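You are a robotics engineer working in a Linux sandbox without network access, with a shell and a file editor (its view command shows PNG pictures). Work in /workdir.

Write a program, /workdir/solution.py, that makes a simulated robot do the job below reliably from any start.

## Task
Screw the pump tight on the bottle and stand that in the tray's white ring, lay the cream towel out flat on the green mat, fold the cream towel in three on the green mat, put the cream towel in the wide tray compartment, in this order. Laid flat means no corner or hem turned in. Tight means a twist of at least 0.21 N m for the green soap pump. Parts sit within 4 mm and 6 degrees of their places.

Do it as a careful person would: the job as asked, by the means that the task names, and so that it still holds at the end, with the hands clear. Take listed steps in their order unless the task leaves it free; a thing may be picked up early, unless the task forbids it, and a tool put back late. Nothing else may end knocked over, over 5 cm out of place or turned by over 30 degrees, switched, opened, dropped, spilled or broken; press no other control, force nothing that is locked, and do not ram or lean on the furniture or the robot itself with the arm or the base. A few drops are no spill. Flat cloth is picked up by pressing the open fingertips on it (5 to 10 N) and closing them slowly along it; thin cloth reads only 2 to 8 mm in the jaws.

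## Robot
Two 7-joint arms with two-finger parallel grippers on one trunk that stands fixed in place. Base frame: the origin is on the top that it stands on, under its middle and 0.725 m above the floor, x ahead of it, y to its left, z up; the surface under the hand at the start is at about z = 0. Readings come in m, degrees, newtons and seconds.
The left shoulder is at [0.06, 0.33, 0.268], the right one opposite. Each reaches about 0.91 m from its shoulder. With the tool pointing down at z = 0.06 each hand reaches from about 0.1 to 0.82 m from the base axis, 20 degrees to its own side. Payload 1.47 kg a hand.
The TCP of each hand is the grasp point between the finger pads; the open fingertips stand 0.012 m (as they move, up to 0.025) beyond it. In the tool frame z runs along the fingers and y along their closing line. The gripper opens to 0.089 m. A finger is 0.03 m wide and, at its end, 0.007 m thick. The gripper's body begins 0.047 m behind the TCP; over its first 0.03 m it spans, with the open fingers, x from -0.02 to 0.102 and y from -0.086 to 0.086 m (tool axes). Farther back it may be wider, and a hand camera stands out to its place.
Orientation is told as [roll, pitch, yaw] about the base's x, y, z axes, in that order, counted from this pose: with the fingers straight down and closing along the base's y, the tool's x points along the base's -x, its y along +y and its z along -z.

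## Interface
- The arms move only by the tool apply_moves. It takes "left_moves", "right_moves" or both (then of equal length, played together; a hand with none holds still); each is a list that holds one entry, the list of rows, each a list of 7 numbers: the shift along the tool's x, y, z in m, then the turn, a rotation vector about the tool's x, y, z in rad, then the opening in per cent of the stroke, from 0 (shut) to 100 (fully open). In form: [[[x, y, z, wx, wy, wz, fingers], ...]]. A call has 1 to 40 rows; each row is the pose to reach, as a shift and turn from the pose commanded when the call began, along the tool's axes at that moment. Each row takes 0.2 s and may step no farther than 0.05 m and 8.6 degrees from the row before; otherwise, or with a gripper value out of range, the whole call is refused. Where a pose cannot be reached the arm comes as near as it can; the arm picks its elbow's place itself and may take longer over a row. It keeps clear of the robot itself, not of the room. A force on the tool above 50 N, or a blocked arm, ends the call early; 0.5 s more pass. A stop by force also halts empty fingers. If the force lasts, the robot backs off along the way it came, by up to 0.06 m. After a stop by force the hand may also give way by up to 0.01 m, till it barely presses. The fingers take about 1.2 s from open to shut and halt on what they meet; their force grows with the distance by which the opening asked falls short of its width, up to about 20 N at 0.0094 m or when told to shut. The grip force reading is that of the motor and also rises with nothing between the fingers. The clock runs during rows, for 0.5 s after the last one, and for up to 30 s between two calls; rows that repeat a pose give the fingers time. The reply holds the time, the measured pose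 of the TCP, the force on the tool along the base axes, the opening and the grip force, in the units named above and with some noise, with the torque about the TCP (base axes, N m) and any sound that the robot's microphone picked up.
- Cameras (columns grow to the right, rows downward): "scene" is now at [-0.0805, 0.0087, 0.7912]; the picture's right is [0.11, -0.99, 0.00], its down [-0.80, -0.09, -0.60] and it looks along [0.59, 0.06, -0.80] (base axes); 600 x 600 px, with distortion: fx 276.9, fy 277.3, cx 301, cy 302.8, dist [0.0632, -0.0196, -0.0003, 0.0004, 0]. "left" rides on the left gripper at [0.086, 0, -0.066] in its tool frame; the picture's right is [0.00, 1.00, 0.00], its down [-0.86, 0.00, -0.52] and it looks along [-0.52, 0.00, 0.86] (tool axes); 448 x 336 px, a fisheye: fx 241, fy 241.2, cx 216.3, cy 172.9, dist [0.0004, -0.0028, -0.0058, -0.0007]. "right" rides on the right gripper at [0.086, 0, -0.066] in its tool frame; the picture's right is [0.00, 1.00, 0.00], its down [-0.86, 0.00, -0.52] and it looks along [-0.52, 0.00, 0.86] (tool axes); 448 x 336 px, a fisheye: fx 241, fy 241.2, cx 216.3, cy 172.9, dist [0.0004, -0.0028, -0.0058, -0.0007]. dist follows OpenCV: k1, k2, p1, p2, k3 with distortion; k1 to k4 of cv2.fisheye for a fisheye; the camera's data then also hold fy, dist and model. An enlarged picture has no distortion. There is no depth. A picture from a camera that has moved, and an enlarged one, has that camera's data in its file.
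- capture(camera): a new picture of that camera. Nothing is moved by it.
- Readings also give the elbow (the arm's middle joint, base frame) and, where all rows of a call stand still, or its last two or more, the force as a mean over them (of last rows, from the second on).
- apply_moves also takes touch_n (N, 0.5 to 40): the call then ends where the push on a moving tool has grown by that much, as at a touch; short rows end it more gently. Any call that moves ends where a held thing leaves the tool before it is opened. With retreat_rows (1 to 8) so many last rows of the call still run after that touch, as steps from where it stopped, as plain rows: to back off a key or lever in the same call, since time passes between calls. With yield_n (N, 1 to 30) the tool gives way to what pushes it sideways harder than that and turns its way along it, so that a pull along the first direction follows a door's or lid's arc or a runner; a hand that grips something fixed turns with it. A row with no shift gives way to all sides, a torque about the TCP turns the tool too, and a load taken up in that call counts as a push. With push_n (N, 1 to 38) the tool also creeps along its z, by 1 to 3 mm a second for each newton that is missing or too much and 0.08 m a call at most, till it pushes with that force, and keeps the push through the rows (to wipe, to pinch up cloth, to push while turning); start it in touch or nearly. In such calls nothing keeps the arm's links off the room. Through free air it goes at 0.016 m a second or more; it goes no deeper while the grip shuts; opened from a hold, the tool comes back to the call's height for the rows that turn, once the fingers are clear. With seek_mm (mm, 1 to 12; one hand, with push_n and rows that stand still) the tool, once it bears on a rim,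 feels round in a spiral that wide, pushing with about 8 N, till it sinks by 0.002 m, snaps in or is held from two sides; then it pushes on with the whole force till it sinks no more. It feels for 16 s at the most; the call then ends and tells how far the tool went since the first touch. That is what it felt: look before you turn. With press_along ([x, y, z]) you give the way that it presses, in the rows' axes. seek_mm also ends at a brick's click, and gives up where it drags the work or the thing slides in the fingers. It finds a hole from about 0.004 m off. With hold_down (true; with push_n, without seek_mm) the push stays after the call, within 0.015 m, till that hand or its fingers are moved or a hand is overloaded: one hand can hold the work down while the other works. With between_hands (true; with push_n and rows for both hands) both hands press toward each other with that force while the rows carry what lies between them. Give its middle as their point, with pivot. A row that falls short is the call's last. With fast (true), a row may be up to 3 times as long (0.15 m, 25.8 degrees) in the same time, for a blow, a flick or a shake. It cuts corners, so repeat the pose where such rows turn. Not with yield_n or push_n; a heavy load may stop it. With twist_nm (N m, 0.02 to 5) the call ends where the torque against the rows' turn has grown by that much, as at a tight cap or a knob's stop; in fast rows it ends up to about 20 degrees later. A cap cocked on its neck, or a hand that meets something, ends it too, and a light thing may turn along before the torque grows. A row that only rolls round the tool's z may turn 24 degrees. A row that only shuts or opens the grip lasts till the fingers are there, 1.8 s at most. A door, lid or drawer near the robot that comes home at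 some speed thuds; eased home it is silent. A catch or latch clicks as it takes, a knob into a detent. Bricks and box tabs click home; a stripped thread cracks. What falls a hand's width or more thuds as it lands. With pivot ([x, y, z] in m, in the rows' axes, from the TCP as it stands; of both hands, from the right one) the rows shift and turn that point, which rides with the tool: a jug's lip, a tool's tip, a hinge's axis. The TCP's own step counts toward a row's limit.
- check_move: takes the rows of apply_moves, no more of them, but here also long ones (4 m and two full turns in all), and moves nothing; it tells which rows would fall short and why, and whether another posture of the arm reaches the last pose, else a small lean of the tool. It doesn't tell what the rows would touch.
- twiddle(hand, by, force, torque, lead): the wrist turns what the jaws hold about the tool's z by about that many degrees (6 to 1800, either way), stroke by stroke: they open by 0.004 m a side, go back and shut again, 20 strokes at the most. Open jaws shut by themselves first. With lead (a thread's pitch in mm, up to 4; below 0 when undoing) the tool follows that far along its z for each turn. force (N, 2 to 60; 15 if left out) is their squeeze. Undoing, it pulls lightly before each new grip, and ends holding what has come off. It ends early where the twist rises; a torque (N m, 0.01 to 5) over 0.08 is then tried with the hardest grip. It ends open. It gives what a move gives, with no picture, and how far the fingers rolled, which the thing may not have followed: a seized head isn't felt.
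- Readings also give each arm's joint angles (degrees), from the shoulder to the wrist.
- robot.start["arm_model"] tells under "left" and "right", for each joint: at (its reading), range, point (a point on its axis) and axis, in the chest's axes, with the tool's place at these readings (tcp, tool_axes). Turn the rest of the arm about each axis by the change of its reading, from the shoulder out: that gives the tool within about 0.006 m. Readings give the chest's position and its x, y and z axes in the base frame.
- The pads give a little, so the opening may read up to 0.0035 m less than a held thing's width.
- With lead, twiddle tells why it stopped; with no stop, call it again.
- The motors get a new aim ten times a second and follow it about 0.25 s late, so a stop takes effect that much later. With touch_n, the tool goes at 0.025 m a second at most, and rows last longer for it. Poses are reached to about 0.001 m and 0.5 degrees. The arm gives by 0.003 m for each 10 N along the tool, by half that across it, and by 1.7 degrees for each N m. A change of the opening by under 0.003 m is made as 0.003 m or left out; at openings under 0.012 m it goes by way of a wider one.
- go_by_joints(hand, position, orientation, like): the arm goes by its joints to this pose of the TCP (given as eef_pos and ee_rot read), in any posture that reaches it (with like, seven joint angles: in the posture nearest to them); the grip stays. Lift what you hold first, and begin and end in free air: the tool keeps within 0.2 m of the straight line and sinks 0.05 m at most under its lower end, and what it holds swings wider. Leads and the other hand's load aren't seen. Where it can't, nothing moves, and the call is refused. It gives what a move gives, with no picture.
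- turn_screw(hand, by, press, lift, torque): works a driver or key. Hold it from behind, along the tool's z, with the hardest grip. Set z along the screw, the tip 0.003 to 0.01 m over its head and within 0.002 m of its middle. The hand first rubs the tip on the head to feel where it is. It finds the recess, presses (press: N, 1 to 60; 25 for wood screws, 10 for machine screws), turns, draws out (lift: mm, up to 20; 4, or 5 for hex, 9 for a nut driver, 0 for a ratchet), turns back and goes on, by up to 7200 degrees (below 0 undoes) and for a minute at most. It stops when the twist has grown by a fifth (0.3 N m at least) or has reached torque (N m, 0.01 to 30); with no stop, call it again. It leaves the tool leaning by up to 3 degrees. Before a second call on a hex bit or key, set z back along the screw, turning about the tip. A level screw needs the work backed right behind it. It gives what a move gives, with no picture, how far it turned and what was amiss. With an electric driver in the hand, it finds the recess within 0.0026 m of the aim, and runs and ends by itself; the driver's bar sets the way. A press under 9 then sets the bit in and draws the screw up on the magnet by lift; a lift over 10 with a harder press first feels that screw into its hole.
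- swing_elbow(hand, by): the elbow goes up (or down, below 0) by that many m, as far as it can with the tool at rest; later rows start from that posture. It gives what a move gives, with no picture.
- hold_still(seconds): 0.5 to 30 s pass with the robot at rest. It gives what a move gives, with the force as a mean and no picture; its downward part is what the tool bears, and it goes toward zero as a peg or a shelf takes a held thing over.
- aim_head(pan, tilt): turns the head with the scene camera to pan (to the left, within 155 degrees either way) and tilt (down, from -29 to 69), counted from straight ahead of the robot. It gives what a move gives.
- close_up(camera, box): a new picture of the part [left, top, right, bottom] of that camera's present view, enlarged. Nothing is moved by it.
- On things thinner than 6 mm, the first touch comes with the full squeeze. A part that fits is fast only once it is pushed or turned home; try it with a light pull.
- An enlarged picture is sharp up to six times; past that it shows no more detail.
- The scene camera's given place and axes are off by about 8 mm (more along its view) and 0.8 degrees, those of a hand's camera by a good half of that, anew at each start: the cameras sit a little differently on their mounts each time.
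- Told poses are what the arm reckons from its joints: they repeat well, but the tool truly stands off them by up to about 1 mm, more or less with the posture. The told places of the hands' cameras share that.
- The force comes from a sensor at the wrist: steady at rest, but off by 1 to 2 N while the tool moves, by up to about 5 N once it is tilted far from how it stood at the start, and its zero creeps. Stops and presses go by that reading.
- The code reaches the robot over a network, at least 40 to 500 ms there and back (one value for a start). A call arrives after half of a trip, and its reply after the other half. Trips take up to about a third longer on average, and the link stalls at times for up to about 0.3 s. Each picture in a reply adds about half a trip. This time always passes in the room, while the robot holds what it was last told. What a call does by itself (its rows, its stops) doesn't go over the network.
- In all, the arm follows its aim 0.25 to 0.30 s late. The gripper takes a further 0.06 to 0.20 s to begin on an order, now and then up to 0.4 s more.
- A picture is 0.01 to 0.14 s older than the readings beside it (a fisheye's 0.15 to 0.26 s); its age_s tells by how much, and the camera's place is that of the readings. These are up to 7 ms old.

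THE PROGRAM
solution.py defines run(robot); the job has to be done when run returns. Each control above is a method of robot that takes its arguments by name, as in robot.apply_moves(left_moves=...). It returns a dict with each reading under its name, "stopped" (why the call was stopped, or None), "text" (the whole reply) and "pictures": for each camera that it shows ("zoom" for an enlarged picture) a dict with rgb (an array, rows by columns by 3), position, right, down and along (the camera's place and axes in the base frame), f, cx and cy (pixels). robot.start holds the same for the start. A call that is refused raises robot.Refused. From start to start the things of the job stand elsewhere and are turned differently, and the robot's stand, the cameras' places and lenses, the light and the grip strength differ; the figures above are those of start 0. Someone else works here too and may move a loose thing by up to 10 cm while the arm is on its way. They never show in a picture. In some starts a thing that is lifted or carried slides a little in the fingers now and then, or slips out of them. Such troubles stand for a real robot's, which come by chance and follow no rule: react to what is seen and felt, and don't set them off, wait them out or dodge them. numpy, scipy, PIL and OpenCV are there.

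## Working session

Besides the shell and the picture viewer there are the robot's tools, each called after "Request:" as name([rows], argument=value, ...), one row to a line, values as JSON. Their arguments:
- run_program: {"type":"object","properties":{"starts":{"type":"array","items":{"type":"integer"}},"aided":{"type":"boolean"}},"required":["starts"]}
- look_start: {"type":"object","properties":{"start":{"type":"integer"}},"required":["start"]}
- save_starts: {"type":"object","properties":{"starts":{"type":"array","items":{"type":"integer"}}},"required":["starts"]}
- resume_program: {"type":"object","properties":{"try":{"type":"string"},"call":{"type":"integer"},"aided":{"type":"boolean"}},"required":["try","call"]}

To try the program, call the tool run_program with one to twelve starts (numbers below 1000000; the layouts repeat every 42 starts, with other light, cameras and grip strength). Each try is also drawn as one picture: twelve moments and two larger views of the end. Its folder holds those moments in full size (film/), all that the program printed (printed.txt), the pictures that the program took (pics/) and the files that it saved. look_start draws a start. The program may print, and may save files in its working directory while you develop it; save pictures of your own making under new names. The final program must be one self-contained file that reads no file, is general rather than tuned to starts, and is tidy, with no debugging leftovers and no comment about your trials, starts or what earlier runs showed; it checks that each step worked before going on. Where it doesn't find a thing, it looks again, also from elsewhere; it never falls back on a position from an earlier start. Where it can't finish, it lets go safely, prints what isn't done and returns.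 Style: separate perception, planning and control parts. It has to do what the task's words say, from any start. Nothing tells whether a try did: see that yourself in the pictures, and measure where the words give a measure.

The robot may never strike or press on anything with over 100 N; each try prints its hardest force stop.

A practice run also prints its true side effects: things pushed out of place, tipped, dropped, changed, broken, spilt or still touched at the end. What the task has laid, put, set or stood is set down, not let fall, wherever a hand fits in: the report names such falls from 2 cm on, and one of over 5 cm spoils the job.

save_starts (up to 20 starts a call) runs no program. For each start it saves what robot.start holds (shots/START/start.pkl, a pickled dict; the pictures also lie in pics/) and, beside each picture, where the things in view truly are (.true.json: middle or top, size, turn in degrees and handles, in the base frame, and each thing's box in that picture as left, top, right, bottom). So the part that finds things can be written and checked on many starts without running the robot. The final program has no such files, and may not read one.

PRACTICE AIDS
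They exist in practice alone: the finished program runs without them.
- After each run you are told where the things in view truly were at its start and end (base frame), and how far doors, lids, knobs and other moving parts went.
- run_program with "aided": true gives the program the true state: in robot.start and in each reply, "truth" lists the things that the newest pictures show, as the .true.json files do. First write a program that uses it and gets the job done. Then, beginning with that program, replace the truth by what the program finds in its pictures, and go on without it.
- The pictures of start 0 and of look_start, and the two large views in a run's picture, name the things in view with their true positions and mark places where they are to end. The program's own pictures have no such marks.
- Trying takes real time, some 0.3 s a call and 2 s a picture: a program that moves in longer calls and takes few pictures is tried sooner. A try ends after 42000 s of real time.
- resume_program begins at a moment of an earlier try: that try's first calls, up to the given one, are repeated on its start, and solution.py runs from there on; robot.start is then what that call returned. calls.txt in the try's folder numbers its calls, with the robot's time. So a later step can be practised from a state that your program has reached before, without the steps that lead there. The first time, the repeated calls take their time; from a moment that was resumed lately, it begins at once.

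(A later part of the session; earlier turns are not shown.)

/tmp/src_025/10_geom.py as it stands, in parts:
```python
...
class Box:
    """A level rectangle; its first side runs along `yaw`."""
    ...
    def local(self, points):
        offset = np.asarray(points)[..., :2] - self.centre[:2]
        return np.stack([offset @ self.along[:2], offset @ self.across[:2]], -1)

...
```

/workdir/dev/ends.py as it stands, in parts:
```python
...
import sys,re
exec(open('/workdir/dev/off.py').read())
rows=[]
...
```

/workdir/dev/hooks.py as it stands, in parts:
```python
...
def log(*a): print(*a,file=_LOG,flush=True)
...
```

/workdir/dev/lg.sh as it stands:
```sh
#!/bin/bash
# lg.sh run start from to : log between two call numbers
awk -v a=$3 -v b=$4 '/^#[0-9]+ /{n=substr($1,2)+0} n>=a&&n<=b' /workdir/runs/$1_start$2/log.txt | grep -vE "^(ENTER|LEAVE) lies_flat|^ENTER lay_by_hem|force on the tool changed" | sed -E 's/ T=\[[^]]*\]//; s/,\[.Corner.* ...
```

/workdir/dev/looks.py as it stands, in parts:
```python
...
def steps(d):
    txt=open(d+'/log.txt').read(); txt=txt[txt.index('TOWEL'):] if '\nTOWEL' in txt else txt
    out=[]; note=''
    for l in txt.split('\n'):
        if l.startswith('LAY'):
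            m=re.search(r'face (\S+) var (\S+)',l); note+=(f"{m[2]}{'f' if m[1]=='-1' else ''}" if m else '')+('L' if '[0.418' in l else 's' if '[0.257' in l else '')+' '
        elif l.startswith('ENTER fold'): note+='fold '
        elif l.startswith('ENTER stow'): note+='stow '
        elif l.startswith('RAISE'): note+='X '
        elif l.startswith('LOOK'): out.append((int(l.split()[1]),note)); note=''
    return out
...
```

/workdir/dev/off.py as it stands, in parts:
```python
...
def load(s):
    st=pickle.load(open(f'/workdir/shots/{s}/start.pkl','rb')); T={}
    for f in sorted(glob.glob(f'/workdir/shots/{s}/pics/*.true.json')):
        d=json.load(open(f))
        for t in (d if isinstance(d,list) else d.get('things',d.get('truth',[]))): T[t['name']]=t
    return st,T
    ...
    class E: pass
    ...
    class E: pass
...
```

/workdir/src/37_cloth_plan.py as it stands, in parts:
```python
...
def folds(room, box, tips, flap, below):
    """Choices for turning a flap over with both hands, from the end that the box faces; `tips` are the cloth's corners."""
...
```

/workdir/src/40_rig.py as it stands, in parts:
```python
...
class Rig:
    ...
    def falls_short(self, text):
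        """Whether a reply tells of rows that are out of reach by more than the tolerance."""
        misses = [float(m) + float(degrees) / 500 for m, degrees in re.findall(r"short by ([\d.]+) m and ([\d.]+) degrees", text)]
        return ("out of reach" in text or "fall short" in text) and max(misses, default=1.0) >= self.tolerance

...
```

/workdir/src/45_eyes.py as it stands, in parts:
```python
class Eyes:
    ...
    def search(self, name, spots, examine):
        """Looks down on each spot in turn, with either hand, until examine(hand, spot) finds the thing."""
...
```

View /tmp/e.png

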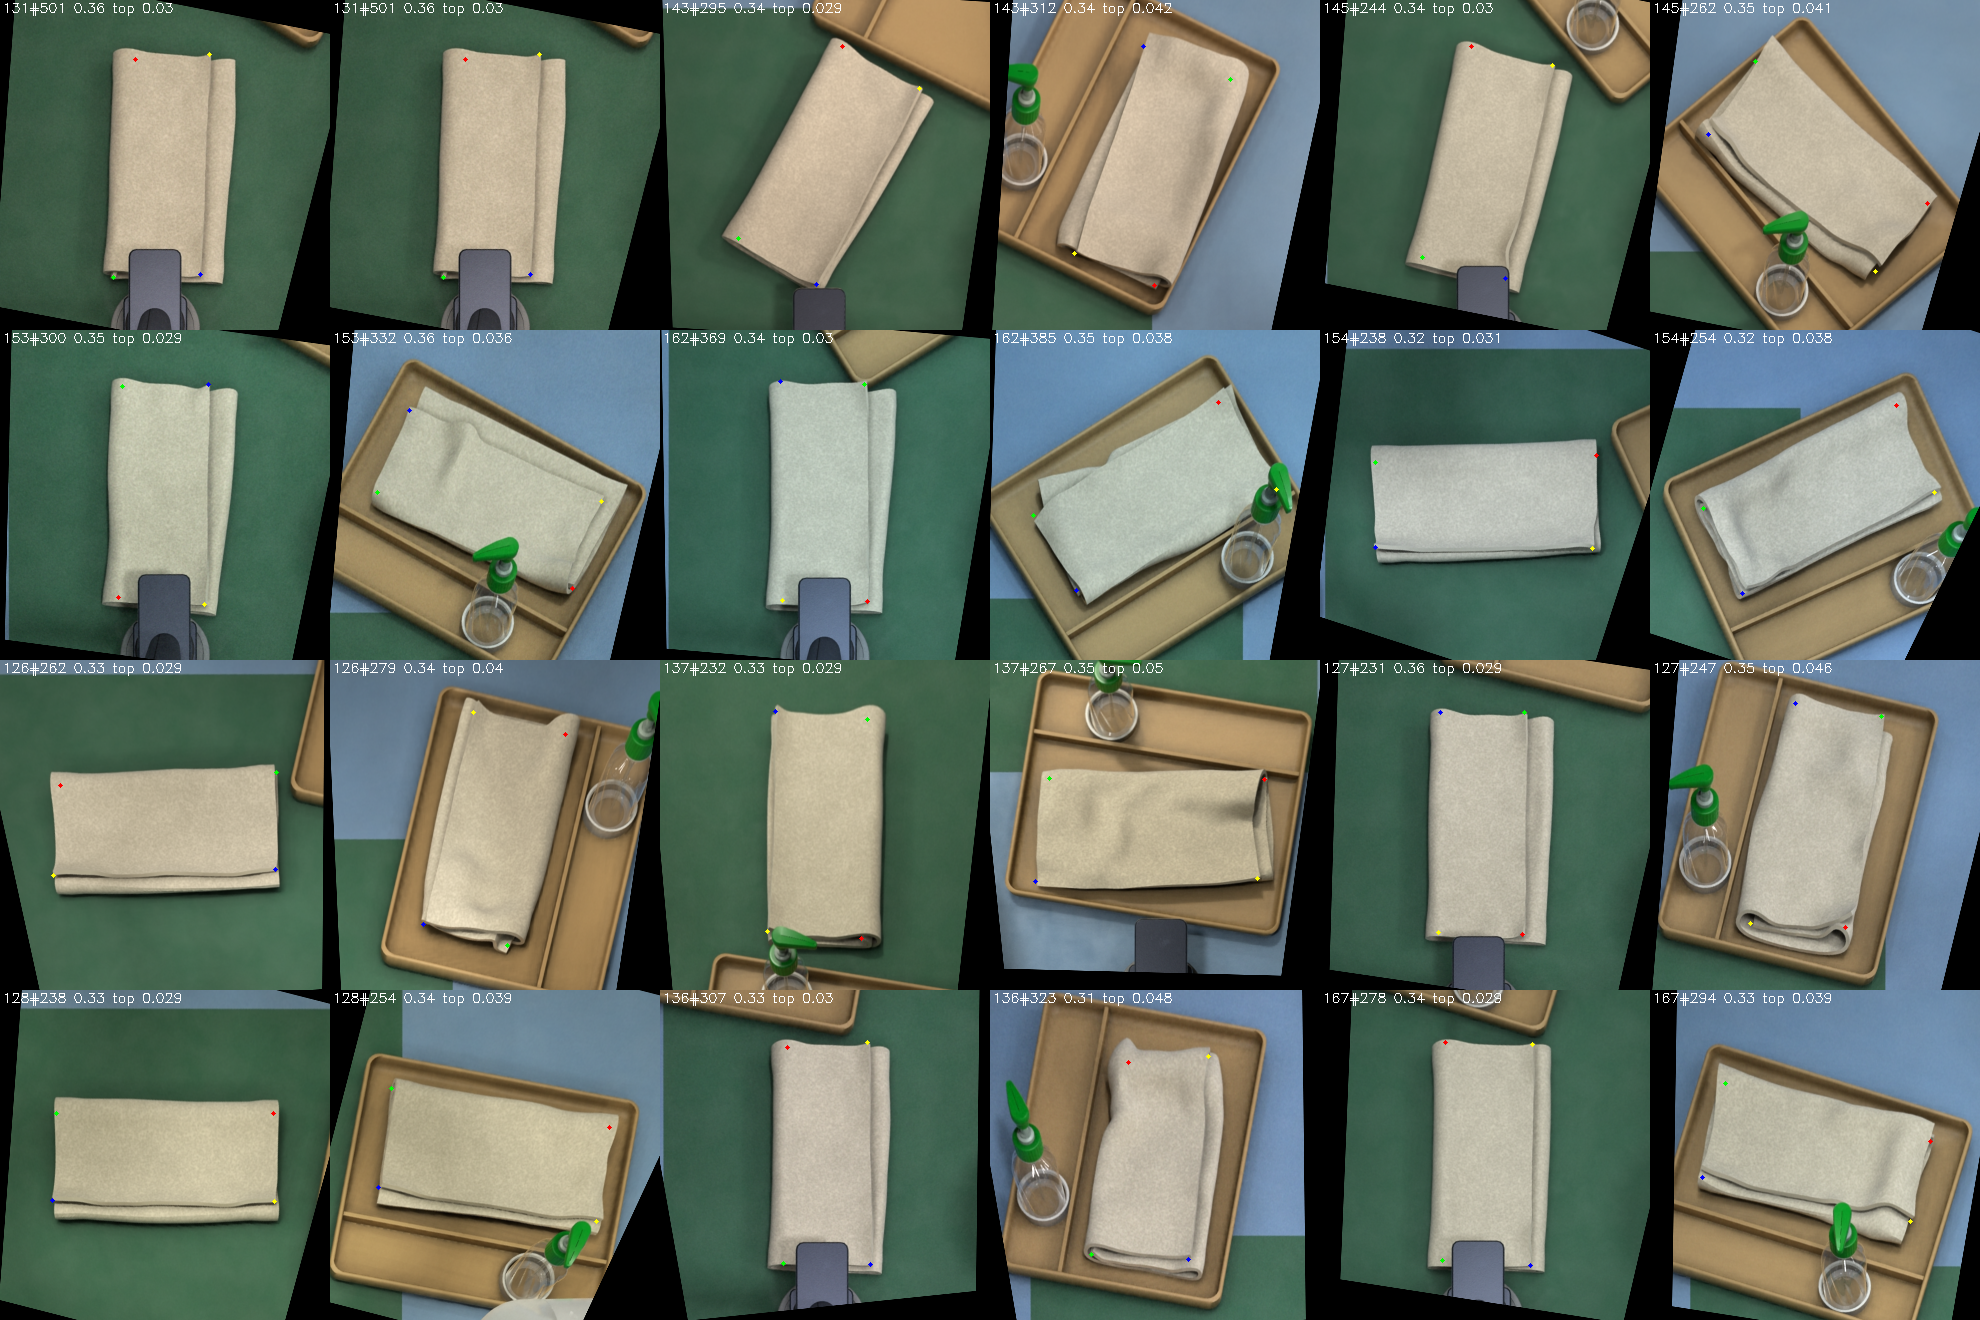

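```bash
cd /workdir && cat > dev/folds.py <<'EOF'
# folds.py run starts...: where each flap's corners ended, against the plan
import sys,re,ast
exec(open('/workdir/dev/off.py').read())
for s in sys.argv[2:]:
    L=open(f'/workdir/runs/{sys.argv[1]}_start{s}/log.txt').read().split('\n'); last=None; cur=None
    for l in L:
        if l.startswith('   towel'): 
            last=np.array(ast.literal_eval(re.search(r'\[\[.*\]\]',l)[0]))
            if cur and 'box' in cur:
                b=cur['box']; u0=b.local(cur['before']); u1=b.local(last); mv=np.argsort(-u0[:,0]*1)[:2] if cur['flap']>0 else None
                mv=np.argsort(-np.linalg.norm(u1-u0,axis=1))[:2]; crease=b.size[0]/2-cur['flap']; ideal=2*crease-u0[mv,0]
                print(s,f"flap {cur['flap']:.3f} below {cur['below']}",'short by',(1000*(u1[mv,0]-ideal)).round(),'aside',(1000*(u1[mv,1]-u0[mv,1])*np.sign(u0[mv,1])).round(),cur['take']); cur=None
        elif l.startswith('ENTER fold'):
            m=re.search(r'\),([\d.]+),([\d.]+)\)$',l); cur=dict(before=last,flap=float(m[1]),below=float(m[2]),take='')
        elif l.startswith('TAKE') and cur is not None:
            t=re.sub(r'np.float64|np.int64','',l); P=ast.literal_eval(t[5:t.index(' merit')]); E=ast.literal_eval(t[t.index(' end ')+5:])
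            cur['take']=' '.join(f"{h[0]}{p[0]} tw{p[2]} ln{p[3]} rp{E[h][1][:2]}" for h,p in P.items())+t[t.index(' merit'):t.index(' end')]
        elif l.startswith('RAISE fold'): print(s,'MISS',cur['take']); cur=None
        elif l.startswith('LEAVE fold'):
            m=re.search(r'Box\(\[(.*?)\],(.*?),\[(.*?)\]',l)
            if m: cur['box']=Box(np.fromstring(m[1],sep=' '),float(m[2]),np.fromstring(m[3],sep=' '))
            else: print(s,'NOFOLD'); cur=None
EOF
python3 dev/folds.py 025 131 143 145 153 162 154 126 137 127 128 136 167
```

```text
131 flap 0.139 below 0.006 short by [23.  5.] aside [7. 2.] l[0.279, -0.217] tw270 ln-25 rp[0.0, 25.0] r[0.08, -0.209] tw110 ln25 rp[-0.0, -25.0] merit 2.7
131 flap 0.121 below 0.012 short by [17. 15.] aside [-4. -0.] l[0.11, 0.158] tw270 ln25 rp[0.0, -25.0] r[0.307, 0.142] tw270 ln25 rp[0.0, -25.0] merit 6.9
143 MISS l[0.25, -0.213] tw90 ln25 rp[-0.0, -25.0] r[0.061, -0.194] tw110 ln25 rp[0.0, -25.0] merit 1.3
143 MISS l[0.256, -0.22] tw90 ln25 rp[-0.0, -25.0] r[0.069, -0.201] tw110 ln25 rp[0.0, -25.0] merit 1.4
143 flap 0.139 below 0.006 short by [ 5. 15.] aside [-1.  2.] l[0.043, -0.127] tw90 ln0 rp[-0.0, -0.0] r[0.233, -0.233] tw270 ln-25 rp[-0.0, 25.0] merit 5.9
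143 flap 0.128 below 0.012 short by [16. 12.] aside [-2.  1.] l[0.24, 0.185] tw270 ln0 rp[-0.0, -0.0] r[0.408, 0.087] tw270 ln0 rp[-0.0, -0.0] merit 8.7
145 flap 0.139 below 0.006 short by [7. 5.] aside [-4. 25.] l[0.243, -0.221] tw270 ln-25 rp[0.0, 25.0] r[0.05, -0.171] tw110 ln25 rp[0.0, -25.0] merit 2.1
145 flap 0.125 below 0.012 short by [17. 19.] aside [-7.  1.] l[0.143, 0.183] tw270 ln25 rp[-0.0, -25.0] r[0.334, 0.136] tw270 ln25 rp[-0.0, -25.0] merit 5.2
153 MISS l[0.295, -0.197] tw250 ln-25 rp[-0.0, 25.0] r[0.097, -0.2] tw110 ln25 rp[0.0, -25.0] merit 2.2
153 flap 0.139 below 0.006 short by [-16.  15.] aside [-8.  3.] l[0.282, -0.211] tw270 ln-25 rp[0.0, 25.0] r[0.077, -0.2] tw110 ln25 rp[0.0, -25.0] merit 3.4
153 flap 0.126 below 0.012 short by [15. 31.] aside [-5. -0.] l[0.092, 0.171] tw270 ln25 rp[-0.0, -25.0] r[0.309, 0.154] tw90 ln-25 rp[-0.0, 25.0] merit 6.7
162 MISS l[0.261, -0.219] tw90 ln25 rp[-0.0, -25.0] r[0.07, -0.201] tw110 ln25 rp[0.0, -25.0] merit 1.7
162 flap 0.139 below 0.006 short by [ 2. 14.] aside [-1.  2.] l[0.3, -0.202] tw270 ln-25 rp[0.0, 25.0] r[0.105, -0.206] tw110 ln25 rp[-0.0, -25.0] merit 5.0
162 flap 0.123 below 0.012 short by [22. 20.] aside [-4. -4.] l[0.1, 0.16] tw270 ln25 rp[-0.0, -25.0] r[0.299, 0.158] tw270 ln25 rp[-0.0, -25.0] merit 6.9
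154 flap 0.139 below 0.006 short by [5. 4.] aside [ 1. -1.] l[0.144, 0.112] tw270 ln0 rp[-45.0, -0.0] r[0.147, -0.085] tw270 ln0 rp[-45.0, -0.0] merit 7.3
154 flap 0.127 below 0.012 short by [12. 19.] aside [-4. -5.] l[0.51, 0.146] tw90 ln0 rp[-0.0, -0.0] r[0.516, -0.073] tw90 ln0 rp[-0.0, -0.0] merit 10.8
126 flap 0.139 below 0.006 short by [ 8. 15.] aside [-6.  2.] l[0.195, 0.203] tw90 ln25 rp[48.0, -17.0] r[0.197, -0.017] tw270 ln-25 rp[-48.0, 17.0] merit 5.8
126 flap 0.126 below 0.012 short by [17. 15.] aside [-0.  0.] l[0.558, 0.213] tw270 ln0 rp[-0.0, -0.0] r[0.565, -0.003] tw270 ln0 rp[-0.0, -0.0] merit 10.7
137 flap 0.139 below 0.006 short by [12. 25.] aside [-3.  2.] l[0.63, 0.204] tw270 ln-25 rp[-48.0, 17.0] r[0.414, 0.208] tw270 ln-25 rp[-48.0, 17.0] merit 5.4
137 flap 0.134 below 0.012 short by [ 7. 12.] aside [-3. -1.] l[0.409, -0.167] tw90 ln0 rp[-0.0, -0.0] r[0.631, -0.169] tw90 ln0 rp[-0.0, -0.0] merit 8.1
127 flap 0.139 below 0.006 short by [ 1. 16.] aside [1. 1.] l[0.326, -0.209] tw270 ln-25 rp[0.0, 25.0] r[0.113, -0.205] tw110 ln25 rp[0.0, -25.0] merit 6.1
127 flap 0.124 below 0.012 short by [22. 21.] aside [-4. -1.] l[0.113, 0.164] tw270 ln25 rp[-0.0, -25.0] r[0.333, 0.155] tw90 ln-25 rp[-0.0, 25.0] merit 7.4
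128 flap 0.139 below 0.006 short by [8. 7.] aside [-0.  0.] l[0.2, 0.123] tw90 ln0 rp[-0.0, -0.0] r[0.198, -0.095] tw90 ln0 rp[-0.0, -0.0] merit 9.7
128 flap 0.123 below 0.012 short by [15. 16.] aside [-2. -0.] l[0.566, 0.124] tw90 ln0 rp[-0.0, -0.0] r[0.563, -0.094] tw90 ln0 rp[-0.0, -0.0] merit 10.5
136 flap 0.139 below 0.006 short by [-0. 16.] aside [-4.  5.] l[0.294, -0.208] tw90 ln25 rp[-0.0, -25.0] r[0.1, -0.204] tw110 ln25 rp[0.0, -25.0] merit 4.3
136 flap 0.126 below 0.012 short by [13. 17.] aside [-4.  2.] l[0.088, 0.165] tw270 ln25 rp[0.0, -25.0] r[0.305, 0.152] tw90 ln-25 rp[0.0, 25.0] merit 6.5
167 MISS r[0.101, -0.207] tw90 ln25 rp[48.0, -17.0] l[0.292, -0.21] tw270 ln-25 rp[-48.0, 17.0] merit -0.6
167 flap 0.139 below 0.006 short by [-5.  5.] aside [-3.  3.] l[0.274, -0.214] tw290 ln-25 rp[-0.0, 25.0] r[0.08, -0.208] tw110 ln25 rp[-0.0, -25.0] merit 0.9
167 flap 0.128 below 0.012 short by [17. 20.] aside [-2.  0.] l[0.086, 0.163] tw270 ln25 rp[0.0, -25.0] r[0.284, 0.157] tw90 ln-25 rp[0.0, 25.0] merit 4.2
```

```bash
cd /workdir && dev/lg.sh 025 143 119 135 230; echo; dev/lg.sh 025 143 202 222 230
```

```text
#119 close_up {'camera': 'right', 'box': [156, 117, 277, 238]}
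LEAVE leave_in_ring None
    TRUE collar [ 0.429 -0.049  0.093] stem [0. 0. 1.] tilt 0 yaw 79.0 | bottle [0.429, -0.049, 0.051] 0 -101.0
LEAVE stand_in_ring None
    TRUE collar [ 0.429 -0.049  0.093] stem [0. 0. 1.] tilt 0 yaw 79.0 | bottle [0.429, -0.049, 0.051] 0 -101.0
SURVEY mat  -0.4  -0.1   0.0 tray  -0.7   0.1  -0.2 true ring [ 0.4291 -0.0504  0.    ]
STATE {'errors': {'scene': [-0.002139964524968796, 0.0011101338956621704, -0.002998241422753807, -0.010210790518741573, 0.00039664754263061836, 0.0025382869109594457], 'left': [0.0025596023046703617, 0.0013815977841302705, -0.0071
TOWEL 119
#120 go_by  t=245.8 l [0.496,0.33,0.7407] r=[0.0,72.1,180.0] F=[-1.7,-1.6,0.8] g=0.0883/0.1
#121 go_by  t=249.7 r [0.496,-0.3307,0.7404] r=[0.4,71.9,-179.7] F=[-0.6,0.5,-0.4] g=0.0888/0.0
#122 go_by  t=250.8 l [0.496,0.33,0.7407] r=[0.0,72.1,180.0] F=[-1.7,-1.5,0.8] g=0.0883/0.0
#123 close_up {'camera': 'scene', 'box': [195, 217, 404, 425]}
   towel [[0.199, -0.133, 0.005], [0.265, -0.007, 0.003], [0.288, 0.082, 0.004], [0.163, -0.113, 0.055]] 0.33 0.055
   towel [[0.199, -0.133, 0.005], [0.265, -0.007, 0.003], [0.288, 0.082, 0.004], [0.163, -0.113, 0.055]] 0.33 0.055
LOOK 123 Outline(area=0.33 Box([ 0.1651 -0.0075],67.8,[0.2306 0.1695]) short=0.1629 folds=0 hems []
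ENTER follow_tray ()
#124 capture {'camera': 'scene'}
LEAVE follow_tray None
ENTER make_room ()
#125 go_by  t=256.6 l [0.2984,-0.1209,0.1348] r=[0.0,0.1,63.8] F=[-0.7,-0.4,0.0] g=0.0883/0.0
#126 check_move every row is in reach
#127 apply  t=260.2 l [0.2945,-0.1226,0.0529] r=[0.2,-0.1,63.8] F=[-0.6,-0.1,0.3] g=0.0305/0.2
#128 apply {'touch_n': 4} t=262.1 l [0.297,-0.1215,0.0341] r=[-0.3,-0.2,63.8] F=[-0.7,-0.3,0.1] g=0.0305/0.0
#129 apply  t=264.3 l [0.2956,-0.121,0.034] r=[-0.1,-0.3,63.6] F=[-2.9,1.3,1.0] g=0.0049/27.1
#130 apply {'touch_n': 20} t=268.1 l [0.3336,-0.1323,0.0339] r=[0.2,0.2,63.4] F=[-4.9,0.7,0.4] g=0.0049/26.6
#131 apply  t=270.5 l [0.3336,-0.1323,0.0339] r=[0.2,0.2,63.4] F=[-0.7,-0.2,0.1] g=0.044/0.2
#132 apply  t=272.2 l [0.3363,-0.1317,0.1141] r=[-0.1,0.3,64.0] F=[-0.7,-0.2,-0.2] g=0.044/0.1
LEAVE make_room None
ENTER homes ()
LEAVE homes ((0,Box([ 0.1796 -0.012 ],84.0,[0.418 0.257])),(1.529,Box([ 0.2328 -0.0151],60.0,[0.418 0.257])))
#133 go_by  t=278.5 l [0.4945,0.3313,0.743] r=[0.9,72.2,-179.3] F=[-1.7,-1.8,1.2] g=0.044/0.1
#134 close_up {'camera': 'scene', 'box': [195, 217, 404, 425]}
   towel [[0.199, -0.133, 0.005], [0.265, -0.007, 0.003], [0.288, 0.082, 0.004], [0.163, -0.113, 0.055]] 0.33 0.055
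   towel [[0.199, -0.133, 0.005], [0.265, -0.007, 0.003], [0.288, 0.082, 0.004], [0.163, -0.113, 0.055]] 0.33 0.055
LOOK 134 Outline(area=0.34 Box([ 0.1657 -0.0075],68.0,[0.2309 0.1705]) short=0.1630 folds=0 hems []
LEAVE lay_by_hem None
ENTER lay_by_diagonal (.,Corner([0.2891 0.0828],in=209,ang=87,f=0.4))
#135 go_by  t=290.4 l [0.2666,0.0707,0.1194] r=[0.0,-0.1,-151.2] F=[-0.6,-0.4,0.1] g=0.044/0.1

#202 go_by  t=475.3 l [0.5537,-0.0144,0.4306] r=[19.5,21.7,179.3] F=[-1.2,-0.6,0.1] g=0.044/0.1
#203 go_by  t=477.9 l [0.2607,-0.2121,0.1248] r=[0.0,-25.0,174.5] F=[-0.4,0.5,-0.2] g=0.044/0.0
#204 go_by  t=481.5 r [0.07,-0.1921,0.3606] r=[0.0,-25.0,-165.3] F=[0.1,0.8,-0.3] g=0.044/0.0
#205 go_by  t=483.5 r [0.0699,-0.1922,0.1247] r=[-0.1,-25.1,-165.5] F=[-0.1,0.9,-0.1] g=0.044/0.1
#206 check_move right hand would fall short: row 7 (row 7: the arm would meet the other arm; short by 0.004 m and 0.0 degrees; another posture of the arm reaches the last pose)
#207 close_up {'camera': 'scene', 'box': [195, 217, 404, 425]}
   towel [[0.289, -0.228, 0.003], [0.041, -0.203, 0.003], [0.085, 0.212, 0.003], [0.335, 0.179, 0.003]] 1.0 0.007
#208 apply  t=487.6 l [0.2562,-0.2145,0.0595] r=[0.0,-25.0,174.5] F=[-0.6,0.6,-0.2] g=0.0359/0.0
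#208 apply  t=487.6 r [0.0699,-0.1921,0.0596] r=[0.0,-25.0,-165.5] F=[0.3,0.9,-0.2] g=0.0359/0.1
#209 apply {'touch_n': 3} t=490.4 l [0.2582,-0.2144,0.032] r=[0.0,-25.0,174.6] F=[-0.4,0.4,1.6] g=0.0359/0.5
#210 apply {'touch_n': 3} t=492.0 r [0.0697,-0.192,0.0542] r=[-0.1,-25.0,-165.5] F=[0.1,0.8,-0.3] g=0.0359/0.1
      >> ["right hand out of reach, approached as far as the arm can: row 3 (row 3: the arm would meet the robot's body; short by 0.007 m and 0.0 degrees)"]
#211 apply {'push_n': 8} t=500.1 l [0.2591,-0.2148,0.0311] r=[-0.4,-25.1,174.8] F=[-0.6,3.5,8.4] g=0.0049/7.9
#212 apply {'push_n': 8} t=502.2 r [0.0701,-0.1923,0.0457] r=[0.0,-25.0,-165.5] F=[0.4,0.7,-0.4] g=0.0359/0.1
      >> ["right hand out of reach, approached as far as the arm can: row 4 (row 4: the arm would meet the robot's body; short by 0.0 m and 0.0 degrees)"]
#213 apply  t=503.9 l [0.2579,-0.2139,0.0352] r=[-0.4,-25.2,174.8] F=[-0.6,0.7,-0.2] g=0.0041/5.4
#213 apply  t=503.9 r [0.0698,-0.1922,0.0541] r=[-0.1,-24.9,-165.5] F=[0.4,0.8,-0.5] g=0.0/22.3
RAISE fold Mishap('the fingers closed on nothing')
ENTER free_hands ()
#214 apply  t=505.7 l [0.2579,-0.214,0.0352] r=[-0.4,-25.2,174.8] F=[-0.6,0.7,-0.2] g=0.044/0.0
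#214 apply  t=505.7 r [0.0697,-0.1923,0.0539] r=[0.0,-24.9,-165.5] F=[0.3,0.9,-0.6] g=0.044/0.0
#215 apply  t=507.4 l [0.2572,-0.2135,0.1157] r=[-0.2,-25.0,174.7] F=[-0.4,0.4,-0.3] g=0.044/0.1
#215 apply  t=507.4 r [0.0694,-0.1927,0.1343] r=[-0.1,-24.8,-165.6] F=[0.4,0.8,-0.4] g=0.044/0.0
LEAVE free_hands None
#216 go_by  t=510.0 l [0.5556,-0.0139,0.4258] r=[19.9,21.6,-179.9] F=[-1.2,-0.7,-0.2] g=0.044/0.1
#217 go_by  t=511.9 l [0.4946,0.3295,0.7405] r=[-0.5,72.3,179.5] F=[-2.0,-1.1,0.6] g=0.044/0.0
#218 go_by  t=514.5 r [0.4967,-0.33,0.7405] r=[-0.7,71.7,179.2] F=[0.3,0.6,-0.9] g=0.044/0.1
#219 close_up {'camera': 'scene', 'box': [195, 217, 404, 425]}
   towel [[0.288, -0.235, 0.012], [0.049, -0.211, 0.003], [0.087, 0.205, 0.003], [0.34, 0.168, 0.003]] 0.99 0.014
   towel [[0.288, -0.235, 0.012], [0.049, -0.211, 0.003], [0.087, 0.205, 0.003], [0.34, 0.168, 0.003]] 0.99 0.014
LOOK 219 Outline(area=0.99 Box([ 0.1875 -0.0173],84.0,[0.4104 0.2578]) short=0.0105 folds=0 hems [(s, 1.3), (L, 1.5), (s, 1.7), (L, 1.9)]
ENTER fold ((Box([ 0.1875 -0.0173],84.0,[0.4104 0.2578]),Box([ 0.1875 -0.0173],264.0,[0.4104 0.2578])),0.1393,0.006)
TAKE {'left': ([0.256, -0.22], 84, 90, 25, 0.036), 'right': ([0.069, -0.201], 84, 110, 25, 0.036)} merit 1.4 end {'left': ([0.307, 0.003, 0.133], [-0.0, -25.0, 174.0]), 'right': ([0.12, 0.033, 0.133], [0.0, -25.0, -166.0])}
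#220 go_by  t=519.9 l [0.5564,-0.0163,0.433] r=[19.9,22.1,179.9] F=[-1.4,-0.7,0.2] g=0.0443/0.1
#221 go_by  t=521.8 l [0.2618,-0.2225,0.1229] r=[-0.2,-25.1,174.2] F=[-0.4,0.5,-0.2] g=0.044/0.1
#222 go_by  t=524.7 r [0.077,-0.199,0.3598] r=[-0.2,-24.9,-165.7] F=[0.6,0.9,-0.6] g=0.044/0.0
```

```bash
cd /workdir && python3 - <<'EOF'
import glob,pickle,re
for s in (167,):
    for f in sorted(glob.glob(f'runs/025_start{s}/p*.pkl')):
        T=pickle.load(open(f,'rb'))['truth']; h=T.get('green soap pump head'); b=T.get('ribbed bottle')
        print(f[-8:-4],h and {k:v for k,v in h.items() if k in('centre','slid','value','state','slid_to')}, b and b['centre'], end=' | ')
    print(); print(h)
for s in (143,131,145,153,162):
    last=None
    for f in sorted(glob.glob(f'runs/025_start{s}/p*.pkl')):
        T=pickle.load(open(f,'rb'))['truth']; t=T['washstand tray']; k=(t['centre'][:2],t['yaw'])
        if k!=last: print(s,f[-8:-4],k); last=k
EOF
dev/lg.sh 025 167 30 130 200 | grep -E "^(#|ENTER|RAISE| +>>)" | grep -vE "close_up|capture|check_move" | head -120
```

```text
p003 {'centre': [0.572, -0.037, 0.018]} [0.55, 0.102, 0.051] | p007 {'centre': [0.572, -0.037, 0.018]} [0.55, 0.102, 0.051] | p009 {'centre': [0.572, -0.037, 0.018]} [0.55, 0.102, 0.051] | p012 {'centre': [0.572, -0.037, 0.018]} [0.55, 0.102, 0.051] | p015 {'centre': [0.572, -0.037, 0.018]} [0.55, 0.102, 0.051] | p018 {'centre': [0.572, -0.037, 0.018]} [0.55, 0.102, 0.051] | p022 {'centre': [0.572, -0.037, 0.018]} [0.55, 0.102, 0.051] | p025 {'centre': [0.572, -0.037, 0.018]} [0.55, 0.102, 0.051] | p028 {'centre': [0.572, -0.037, 0.018]} [0.55, 0.102, 0.051] | p032 {'centre': [0.572, -0.037, 0.018]} [0.55, 0.102, 0.051] | p034 {'centre': [0.572, -0.037, 0.018]} [0.55, 0.102, 0.051] | p035 {'centre': [0.572,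 -0.037, 0.018]} [0.55, 0.102, 0.051] | p038 {'centre': [0.572, -0.037, 0.018]} [0.55, 0.102, 0.051] | p041 {'centre': [0.572, -0.037, 0.018]} [0.55, 0.102, 0.051] | p044 {'centre': [0.572, -0.037, 0.018]} [0.55, 0.102, 0.051] | p050 {'centre': [0.572, -0.037, 0.018]} [0.55, 0.102, 0.051] | p052 {'centre': [0.572, -0.037, 0.018]} [0.55, 0.102, 0.051] | p060 {'centre': [0.556, 0.098, 0.236]} [0.55, 0.102, 0.051] | p062 {'centre': [0.556, 0.094, 0.239]} [0.55, 0.102, 0.051] | p063 {'centre': [0.556, 0.094, 0.239]} [0.55, 0.102, 0.051] | p073 {'centre': [0.555, 0.103, 0.136]} [0.551, 0.103, 0.051] | p079 {'centre': [0.557, 0.105, 0.129]} [0.551, 0.103, 0.051] | p085 {'centre': [0.513, 0.065, 0.272]} [0.506, 0.067, 0.195] | p094 {'centre': [0.511, 0.064, 0.274]} [0.505, 0.066, 0.196] | p096 {'centre': [0.511, 0.064, 0.274]} [0.505, 0.066, 0.196] | p121 {'centre': [0.305, 0.001, 0.201]} [0.311, 0.001, 0.13] | p127 {'centre': [0.39, 0.001, 0.123]} [0.396, 0.001, 0.051] | p129 {'centre': [0.39, 0.001, 0.123]} [0.396, 0.001, 0.051] | p131 {'centre': [0.39, 0.001, 0.123]} [0.396, 0.001, 0.051] | p132 {'centre': [0.39, 0.001, 0.123]} [0.396, 0.001, 0.051] | p133 {'centre': [0.39, 0.001, 0.123]} [0.396, 0.001, 0.051] | p136 {'centre': [0.39, 0.001, 0.123]} [0.396, 0.001, 0.051] | p143 {'centre': [0.39, 0.001, 0.123]} [0.396, 0.001, 0.051] | p157 {'centre': [0.39, 0.001, 0.123]} [0.396, 0.001, 0.051] | p162 {'centre': [0.39, 0.001, 0.123]} [0.396, 0.001, 0.051] | p179 {'centre': [0.39, 0.001, 0.123]} [0.396, 0.001, 0.051] | p183 {'centre': [0.39, 0.001, 0.123]} [0.396, 0.001, 0.051] | p198 {'centre': [0.39, 0.001, 0.123]} [0.396, 0.001, 0.051] | p204 {'centre': [0.39, 0.001, 0.123]} [0.396, 0.001, 0.051] | p221 {'centre': [0.39, 0.001, 0.123]} [0.396, 0.001, 0.051] | p226 {'centre':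 [0.39, 0.001, 0.123]} [0.396, 0.001, 0.051] | p238 {'centre': [0.39, 0.001, 0.123]} [0.396, 0.001, 0.051] | p244 {'centre': [0.39, 0.001, 0.123]} [0.396, 0.001, 0.051] | p258 {'centre': [0.39, 0.002, 0.123]} [0.396, 0.002, 0.051] | p259 {'centre': [0.39, 0.002, 0.123]} [0.396, 0.002, 0.051] | p265 {'centre': [0.39, 0.002, 0.123]} [0.396, 0.002, 0.051] | p278 {'centre': [0.39, 0.002, 0.123]} [0.396, 0.002, 0.051] | p279 {'centre': [0.39, 0.002, 0.123]} [0.396, 0.002, 0.051] | p280 {'centre': [0.39, 0.002, 0.123]} [0.396, 0.002, 0.051] | p283 {'centre': [0.39, 0.002, 0.123]} [0.396, 0.002, 0.051] | p294 {'centre': [0.39, 0.002, 0.123]} [0.396, 0.002, 0.051] | p295 {'centre': [0.39, 0.002, 0.123]} [0.396, 0.002, 0.051] | p296 {'centre': [0.39, 0.002, 0.123]} [0.396, 0.002, 0.051] | p297 {'centre': [0.39, 0.002, 0.123]} [0.396, 0.002, 0.051] | 
{'name': 'green soap pump head', 'centre': [0.39, 0.002, 0.123], 'handles': [[0.396, 0.002, 0.13]], 'moves': 'slides', 'axis': [0.0, 0.0, -1.0], 'now': -0.0, 'shut_open': [0.0, 0.009]}
143 p003 ([0.451, -0.164], -116.0)
143 p134 ([0.488, -0.176], -117.0)
143 p159 ([0.495, -0.174], -117.0)
143 p201 ([0.496, -0.174], -116.0)
131 p003 ([0.499, -0.154], -122.0)
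131 p134 ([0.534, -0.156], -122.0)
131 p268 ([0.535, -0.156], -122.0)
145 p003 ([0.454, -0.147], -50.0)
145 p138 ([0.488, -0.153], -50.0)
153 p003 ([0.482, -0.136], -30.0)
153 p132 ([0.516, -0.137], -30.0)
153 p157 ([0.523, -0.135], -29.0)
153 p332 ([0.523, -0.134], -29.0)
162 p003 ([0.476, -0.102], 32.0)
162 p135 ([0.508, -0.107], 32.0)
162 p369 ([0.509, -0.107], 32.0)
#30 go_by  t=56.8 l [0.4542,0.0718,0.2706] r=[-0.1,16.9,149.8] F=[0.1,-0.1,0.0] g=0.0888/0.2
#31 apply  t=57.8 l [0.4546,0.0713,0.2718] r=[0.1,17.0,149.9] F=[-0.2,0.0,0.2] g=0.0888/0.0
#33 apply  t=59.3 l [0.4546,0.0714,0.2718] r=[0.1,17.0,149.9] F=[-0.1,-0.3,0.3] g=0.0888/0.2
ENTER find_bottle ()
#36 go_by  t=62.3 l [0.4482,0.0733,0.2718] r=[0.1,17.0,149.9] F=[-0.3,-0.4,0.1] g=0.0888/0.0
#37 apply  t=63.2 l [0.4484,0.0734,0.2716] r=[0.1,17.0,149.9] F=[-0.2,-0.3,-0.1] g=0.0888/0.0
#39 go_by  t=65.2 l [0.4958,0.1336,0.2276] r=[0.1,17.0,149.9] F=[-0.1,0.0,0.1] g=0.0888/0.1
#40 apply  t=66.2 l [0.4956,0.1331,0.2279] r=[0.0,17.0,149.9] F=[0.1,-0.1,0.4] g=0.0888/0.0
#42 go_by  t=70.7 l [0.5807,0.0465,0.2281] r=[0.0,17.0,-59.9] F=[-0.2,0.1,0.2] g=0.0888/0.1
#43 apply  t=71.7 l [0.5807,0.0467,0.2278] r=[-0.1,17.0,-60.0] F=[0.0,0.3,0.2] g=0.0888/0.1
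ENTER pick (Pump(c=[ 0.5443 -0.027   0.0196],stem=[ 0.9801 -0.1969  0.0268],noz=-100,m=0.80))
#45 go_by  t=76.3 l [0.4966,0.3303,0.7401] r=[0.2,71.9,-179.8] F=[-0.3,0.0,-0.3] g=0.0888/0.0
#46 apply  t=77.8 r [0.4962,-0.3302,0.7404] r=[0.2,72.1,-179.9] F=[-0.1,0.6,1.3] g=0.0619/0.0
#47 go_by  t=80.1 r [0.5502,-0.0281,0.142] r=[0.3,-18.7,168.6] F=[-0.3,-0.7,-0.5] g=0.0619/0.0
#49 apply  t=81.5 r [0.5509,-0.0286,0.1448] r=[-0.3,-18.1,168.8] F=[0.0,-0.4,0.2] g=0.0619/0.1
#51 apply  t=84.0 r [0.5509,-0.0281,0.0834] r=[-0.2,-18.8,168.7] F=[-0.1,-0.2,0.1] g=0.0619/0.0
#53 apply  t=86.5 r [0.5486,-0.0291,0.0825] r=[0.3,-18.7,169.0] F=[-0.1,0.0,0.3] g=0.0527/0.0
#54 apply {'touch_n': 6} t=89.3 r [0.5479,-0.0289,0.0324] r=[-0.1,-18.4,169.7] F=[0.0,-0.2,0.3] g=0.0527/0.0
#55 apply  t=90.9 r [0.5487,-0.0291,0.0344] r=[0.0,-18.2,169.5] F=[0.2,-2.2,2.7] g=0.0288/27.8
#56 apply  t=93.1 r [0.5475,-0.0294,0.198] r=[-0.2,-19.0,169.6] F=[0.0,-0.2,-0.2] g=0.0288/28.0
ENTER insert (right)
#57 go_by  t=97.5 r [0.5498,0.0697,0.263] r=[-0.2,70.7,-90.3] F=[-0.3,0.9,0.0] g=0.0288/27.8
#59 apply  t=99.5 r [0.5506,0.0819,0.2118] r=[1.2,70.4,-88.9] F=[-0.5,1.2,0.4] g=0.0288/27.5
ENTER check_hold (right)
#61 apply  t=101.9 r [0.5502,0.0785,0.215] r=[-0.2,71.8,-90.2] F=[-0.3,0.8,0.3] g=0.0288/27.5
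ENTER check_hold (right)
#64 apply  t=104.4 r [0.5505,0.0887,0.2134] r=[0.0,72.3,-90.0] F=[-0.3,0.7,0.2] g=0.0288/27.8
#65 apply {'touch_n': 3.5} t=108.8 r [0.5503,0.0894,0.1272] r=[0.1,72.3,-89.9] F=[0.0,0.7,0.1] g=0.0288/27.8
ENTER seat (right,[..])
#66 apply {'touch_n': 6.0} t=111.6 r [0.5503,0.0888,0.1113] r=[0.2,72.1,-89.6] F=[-0.1,0.6,0.8] g=0.0288/27.8
#67 apply {'touch_n': 6.0} t=113.8 r [0.551,0.0906,0.1114] r=[1.0,72.4,-88.8] F=[-0.8,0.5,1.2] g=0.0288/28.0
#68 apply {'touch_n': 6.0} t=115.7 r [0.5487,0.0894,0.1113] r=[0.2,71.8,-90.0] F=[-0.3,0.7,0.8] g=0.0288/28.0
#69 apply {'touch_n': 6.0} t=117.9 r [0.5521,0.0889,0.1115] r=[0.6,72.0,-89.5] F=[-0.6,0.3,1.5] g=0.0288/28.4
#70 apply {'touch_n': 6.0} t=119.9 r [0.5508,0.0878,0.1111] r=[0.1,72.6,-89.9] F=[-0.6,0.7,1.4] g=0.0288/28.4
#71 apply {'touch_n': 6.0} t=122.1 r [0.5488,0.0875,0.1112] r=[1.0,72.0,-89.1] F=[-0.5,0.7,1.1] g=0.0288/27.6
#72 apply  t=123.1 r [0.5488,0.0875,0.1113] r=[-0.8,71.5,-90.8] F=[-0.4,0.8,0.9] g=0.0288/27.8
ENTER check_hold (right)
#74 apply {'touch_n': 6.0} t=126.2 r [0.5501,0.0907,0.1116] r=[1.3,72.9,-88.8] F=[-0.6,0.3,1.5] g=0.0288/27.8
#75 apply {'touch_n': 6.0} t=128.4 r [0.5501,0.0861,0.1111] r=[0.6,72.4,-89.3] F=[-0.6,0.9,1.4] g=0.0288/28.0
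#76 apply {'touch_n': 6.0} t=130.7 r [0.5484,0.0912,0.1115] r=[-1.0,72.0,-90.9] F=[-0.2,0.6,1.0] g=0.0288/27.4
#77 apply {'touch_n': 6.0} t=133.0 r [0.5514,0.0888,0.1042] r=[1.0,72.6,-89.1] F=[-0.4,0.9,1.0] g=0.0288/27.9
#78 apply  t=134.0 r [0.5505,0.089,0.1042] r=[1.1,72.5,-88.9] F=[-0.3,0.7,0.7] g=0.0288/27.9
ENTER check_hold (right)
#80 apply  t=137.3 r [0.5439,0.0903,0.1044] r=[1.0,72.9,-119.3] F=[-0.2,0.9,1.3] g=0.0288/28.3
ENTER hand_over (right)
#81 apply  t=141.9 r [0.4991,0.0552,0.2482] r=[-1.2,73.0,-121.3] F=[-1.0,1.4,0.9] g=0.0288/28.3
#82 apply  t=143.0 l [0.4967,0.3301,0.7401] r=[0.5,71.9,-179.5] F=[0.0,-0.1,-0.3] g=0.0888/0.1
#83 go_by  t=145.9 l [0.4785,0.1621,0.1841] r=[-50.8,-90.0,-24.0] F=[-0.4,0.1,0.5] g=0.0888/0.1
ENTER check_hold (right)
#86 apply  t=148.2 r [0.4983,0.0551,0.2487] r=[0.3,73.3,-119.9] F=[-0.3,1.2,0.3] g=0.0288/28.4
#87 apply  t=150.0 l [0.5043,0.0694,0.1834] r=[23.5,-90.0,-98.7] F=[0.1,0.0,0.0] g=0.0888/0.1
#88 apply  t=153.4 l [0.5036,0.0703,0.1832] r=[-12.1,-90.0,-63.1] F=[2.0,1.6,0.3] g=0.0481/25.3
#89 apply  t=155.6 r [0.4988,0.0541,0.2485] r=[1.5,73.2,-118.7] F=[-0.5,0.8,0.9] g=0.0888/0.0
#90 apply  t=157.0 r [0.4624,-0.0051,0.2485] r=[-0.1,73.1,-120.8] F=[-0.3,0.8,0.8] g=0.0888/0.0
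ENTER take_from_above (right,Pump(c=[0.5048 0.0657 0.2402],stem=[0. 0. 1.],noz=-15,m=0.00))
#91 go_by  t=160.5 r [0.5049,0.0652,0.3567] r=[0.1,0.0,-14.8] F=[-0.4,-0.1,0.5] g=0.0888/0.1
#93 apply  t=162.0 r [0.5048,0.0657,0.3554] r=[0.1,0.0,-14.8] F=[-0.1,-0.1,0.7] g=0.0888/0.1
#95 apply  t=164.1 r [0.5043,0.0657,0.2922] r=[0.1,0.0,-14.8] F=[-0.4,-0.3,0.8] g=0.0888/0.1
#97 apply  t=166.7 r [0.5061,0.0651,0.2574] r=[-0.2,0.0,-9.5] F=[-0.2,-0.3,0.4] g=0.0888/0.2
ENTER tighten (right)
#98 hold_ {'seconds': 0.8} t=168.3 l [0.5036,0.0695,0.1838] r=[22.9,-90.0,-98.0] F=[-0.2,0.0,0.5] g=0.0481/25.0
#98 hold_ {'seconds': 0.8} t=168.3 r [0.5062,0.065,0.2575] r=[-0.2,0.0,-9.6] F=[-0.3,-0.2,0.9] g=0.0888/0.1
#99 apply  t=170.9 r [0.5062,0.0652,0.2575] r=[-0.2,0.0,-9.5] F=[0.0,0.4,0.7] g=0.0288/28.1
#100 apply {'twist_nm': 0.15} t=176.3 r [0.5043,0.0671,0.2561] r=[-0.2,-0.2,170.6] F=[-3.9,-1.1,1.0] g=0.0288/27.8
#101 apply  t=179.0 r [0.5038,0.0672,0.2558] r=[-0.3,-0.2,170.2] F=[-0.4,-0.3,0.4] g=0.0888/0.1
#102 apply  t=181.6 r [0.5067,0.0651,0.2556] r=[-0.5,0.0,-9.4] F=[-0.3,-0.7,0.4] g=0.0888/0.0
#103 hold_ {'seconds': 0.8} t=183.2 l [0.5034,0.0695,0.1837] r=[23.2,-90.0,-98.3] F=[0.0,-0.1,0.4] g=0.0481/25.5
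#103 hold_ {'seconds': 0.8} t=183.2 r [0.5063,0.0652,0.2558] r=[-0.5,-0.1,-9.5] F=[-0.4,-0.4,0.7] g=0.0888/0.1
#104 apply  t=185.7 r [0.5063,0.0656,0.2559] r=[-0.4,-0.1,-9.5] F=[0.1,0.8,0.7] g=0.0288/28.4
#105 apply {'twist_nm': 0.15} t=191.3 r [0.5046,0.067,0.254] r=[0.1,-0.3,170.4] F=[-5.2,0.2,1.7] g=0.0288/28.3
#106 apply  t=194.1 r [0.5039,0.0668,0.2537] r=[0.1,-0.1,170.0] F=[0.0,-0.2,0.6] g=0.0888/0.0
#107 apply  t=196.8 r [0.5068,0.0651,0.2537] r=[-0.3,0.0,-9.5] F=[-0.6,-1.0,0.9] g=0.0888/0.0
#108 hold_ {'seconds': 0.8} t=198.3 l [0.5034,0.0694,0.1838] r=[23.5,-90.0,-98.6] F=[-0.1,0.0,0.0] g=0.0481/24.8
#108 hold_ {'seconds': 0.8} t=198.3 r [0.5069,0.065,0.2536] r=[-0.3,0.1,-9.6] F=[-0.1,-0.7,0.6] g=0.0888/0.1
#109 apply  t=200.7 r [0.507,0.0653,0.2537] r=[-0.2,0.1,-9.6] F=[0.5,1.1,0.9] g=0.0288/27.9
#110 apply {'twist_nm': 0.15} t=205.9 r [0.504,0.0662,0.2521] r=[0.0,-0.4,-172.4] F=[-1.2,-0.6,1.2] g=0.0288/27.8
      >> ['stopped in row 23 (right hand): the torque grew by the amount asked; the commanded pose is now the measured one']
#111 apply  t=207.2 r [0.5037,0.0666,0.252] r=[0.1,-0.3,-175.4] F=[0.1,-0.8,0.7] g=0.0288/27.7
ENTER twist (right)
#112 hold_ {'seconds': 0.6} t=208.5 l [0.5053,0.0699,0.184] r=[-66.5,-89.5,-9.2] F=[-0.3,-0.2,0.6] g=0.0481/24.7
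#112 hold_ {'seconds': 0.6} t=208.5 r [0.5037,0.0665,0.252] r=[0.0,-0.3,-175.4] F=[0.5,-0.7,0.5] g=0.0288/28.1
#113 apply  t=209.7 r [0.5036,0.0667,0.2519] r=[0.0,-0.3,-179.3] F=[0.4,-0.3,0.7] g=0.0288/27.8
ENTER twist (right)
#114 hold_ {'seconds': 0.6} t=211.1 l [0.5053,0.0699,0.184] r=[-62.6,-89.5,-13.1] F=[-0.1,-0.3,0.4] g=0.0481/24.8
#114 hold_ {'seconds': 0.6} t=211.1 r [0.5037,0.0666,0.252] r=[0.0,-0.3,-179.3] F=[0.3,-0.1,0.5] g=0.0288/27.8
#115 apply  t=212.2 r [0.5038,0.067,0.2519] r=[0.0,-0.3,176.6] F=[0.3,-0.5,0.9] g=0.0288/28.4
ENTER twist (right)
#116 hold_ {'seconds': 0.6} t=213.6 l [0.5053,0.0698,0.184] r=[-60.6,-89.5,-15.3] F=[-0.5,-0.4,0.4] g=0.0481/25.0
#116 hold_ {'seconds': 0.6} t=213.6 r [0.5038,0.067,0.2519] r=[0.0,-0.3,176.6] F=[0.3,-0.3,0.9] g=0.0288/27.9
ENTER stand_in_ring (right)
#117 apply  t=216.5 l [0.5056,0.0701,0.1839] r=[-60.8,-89.5,-14.5] F=[0.1,0.0,0.6] g=0.0888/0.0
#118 apply  t=218.2 l [0.4793,0.1671,0.1848] r=[-59.0,-89.5,-16.3] F=[0.0,-0.2,0.4] g=0.0888/0.0
#119 go_by  t=221.2 l [0.4965,0.3304,0.7409] r=[0.3,72.0,-179.6] F=[-0.1,-0.4,0.3] g=0.0888/0.1
#120 apply  t=224.2 r [0.3081,0.0004,0.1851] r=[-0.3,0.1,-179.9] F=[0.3,-0.3,0.6] g=0.0288/27.9
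#122 apply  t=226.4 r [0.3958,-0.0005,0.1396] r=[-0.1,-0.1,-180.0] F=[-0.1,-0.4,0.5] g=0.0288/28.1
#123 apply {'touch_n': 3.0} t=230.1 r [0.3988,0.011,0.1166] r=[-0.1,-0.1,-180.0] F=[-0.1,-0.3,1.3] g=0.0288/27.8
#124 apply {'touch_n': 6.0} t=232.8 r [0.3949,0.0004,0.107] r=[-0.4,-0.1,-179.9] F=[0.0,-0.2,1.8] g=0.0283/27.8
ENTER leave_in_ring (right)
#125 apply  t=235.2 r [0.395,0.0004,0.1067] r=[-0.3,-0.1,-179.9] F=[0.1,-0.2,0.8] g=0.0884/0.0
#126 apply  t=236.6 r [0.3949,-0.0,0.1416] r=[-0.3,-0.1,-179.9] F=[0.0,-0.2,0.5] g=0.0884/0.0
#128 apply  t=238.5 r [0.395,-0.0001,0.182] r=[-0.4,-0.1,-179.9] F=[0.0,-0.2,0.4] g=0.0884/0.1
#130 go_by  t=243.0 r [0.497,-0.3298,0.7398] r=[0.6,71.9,-179.5] F=[0.0,0.3,1.4] g=0.0884/0.0
```

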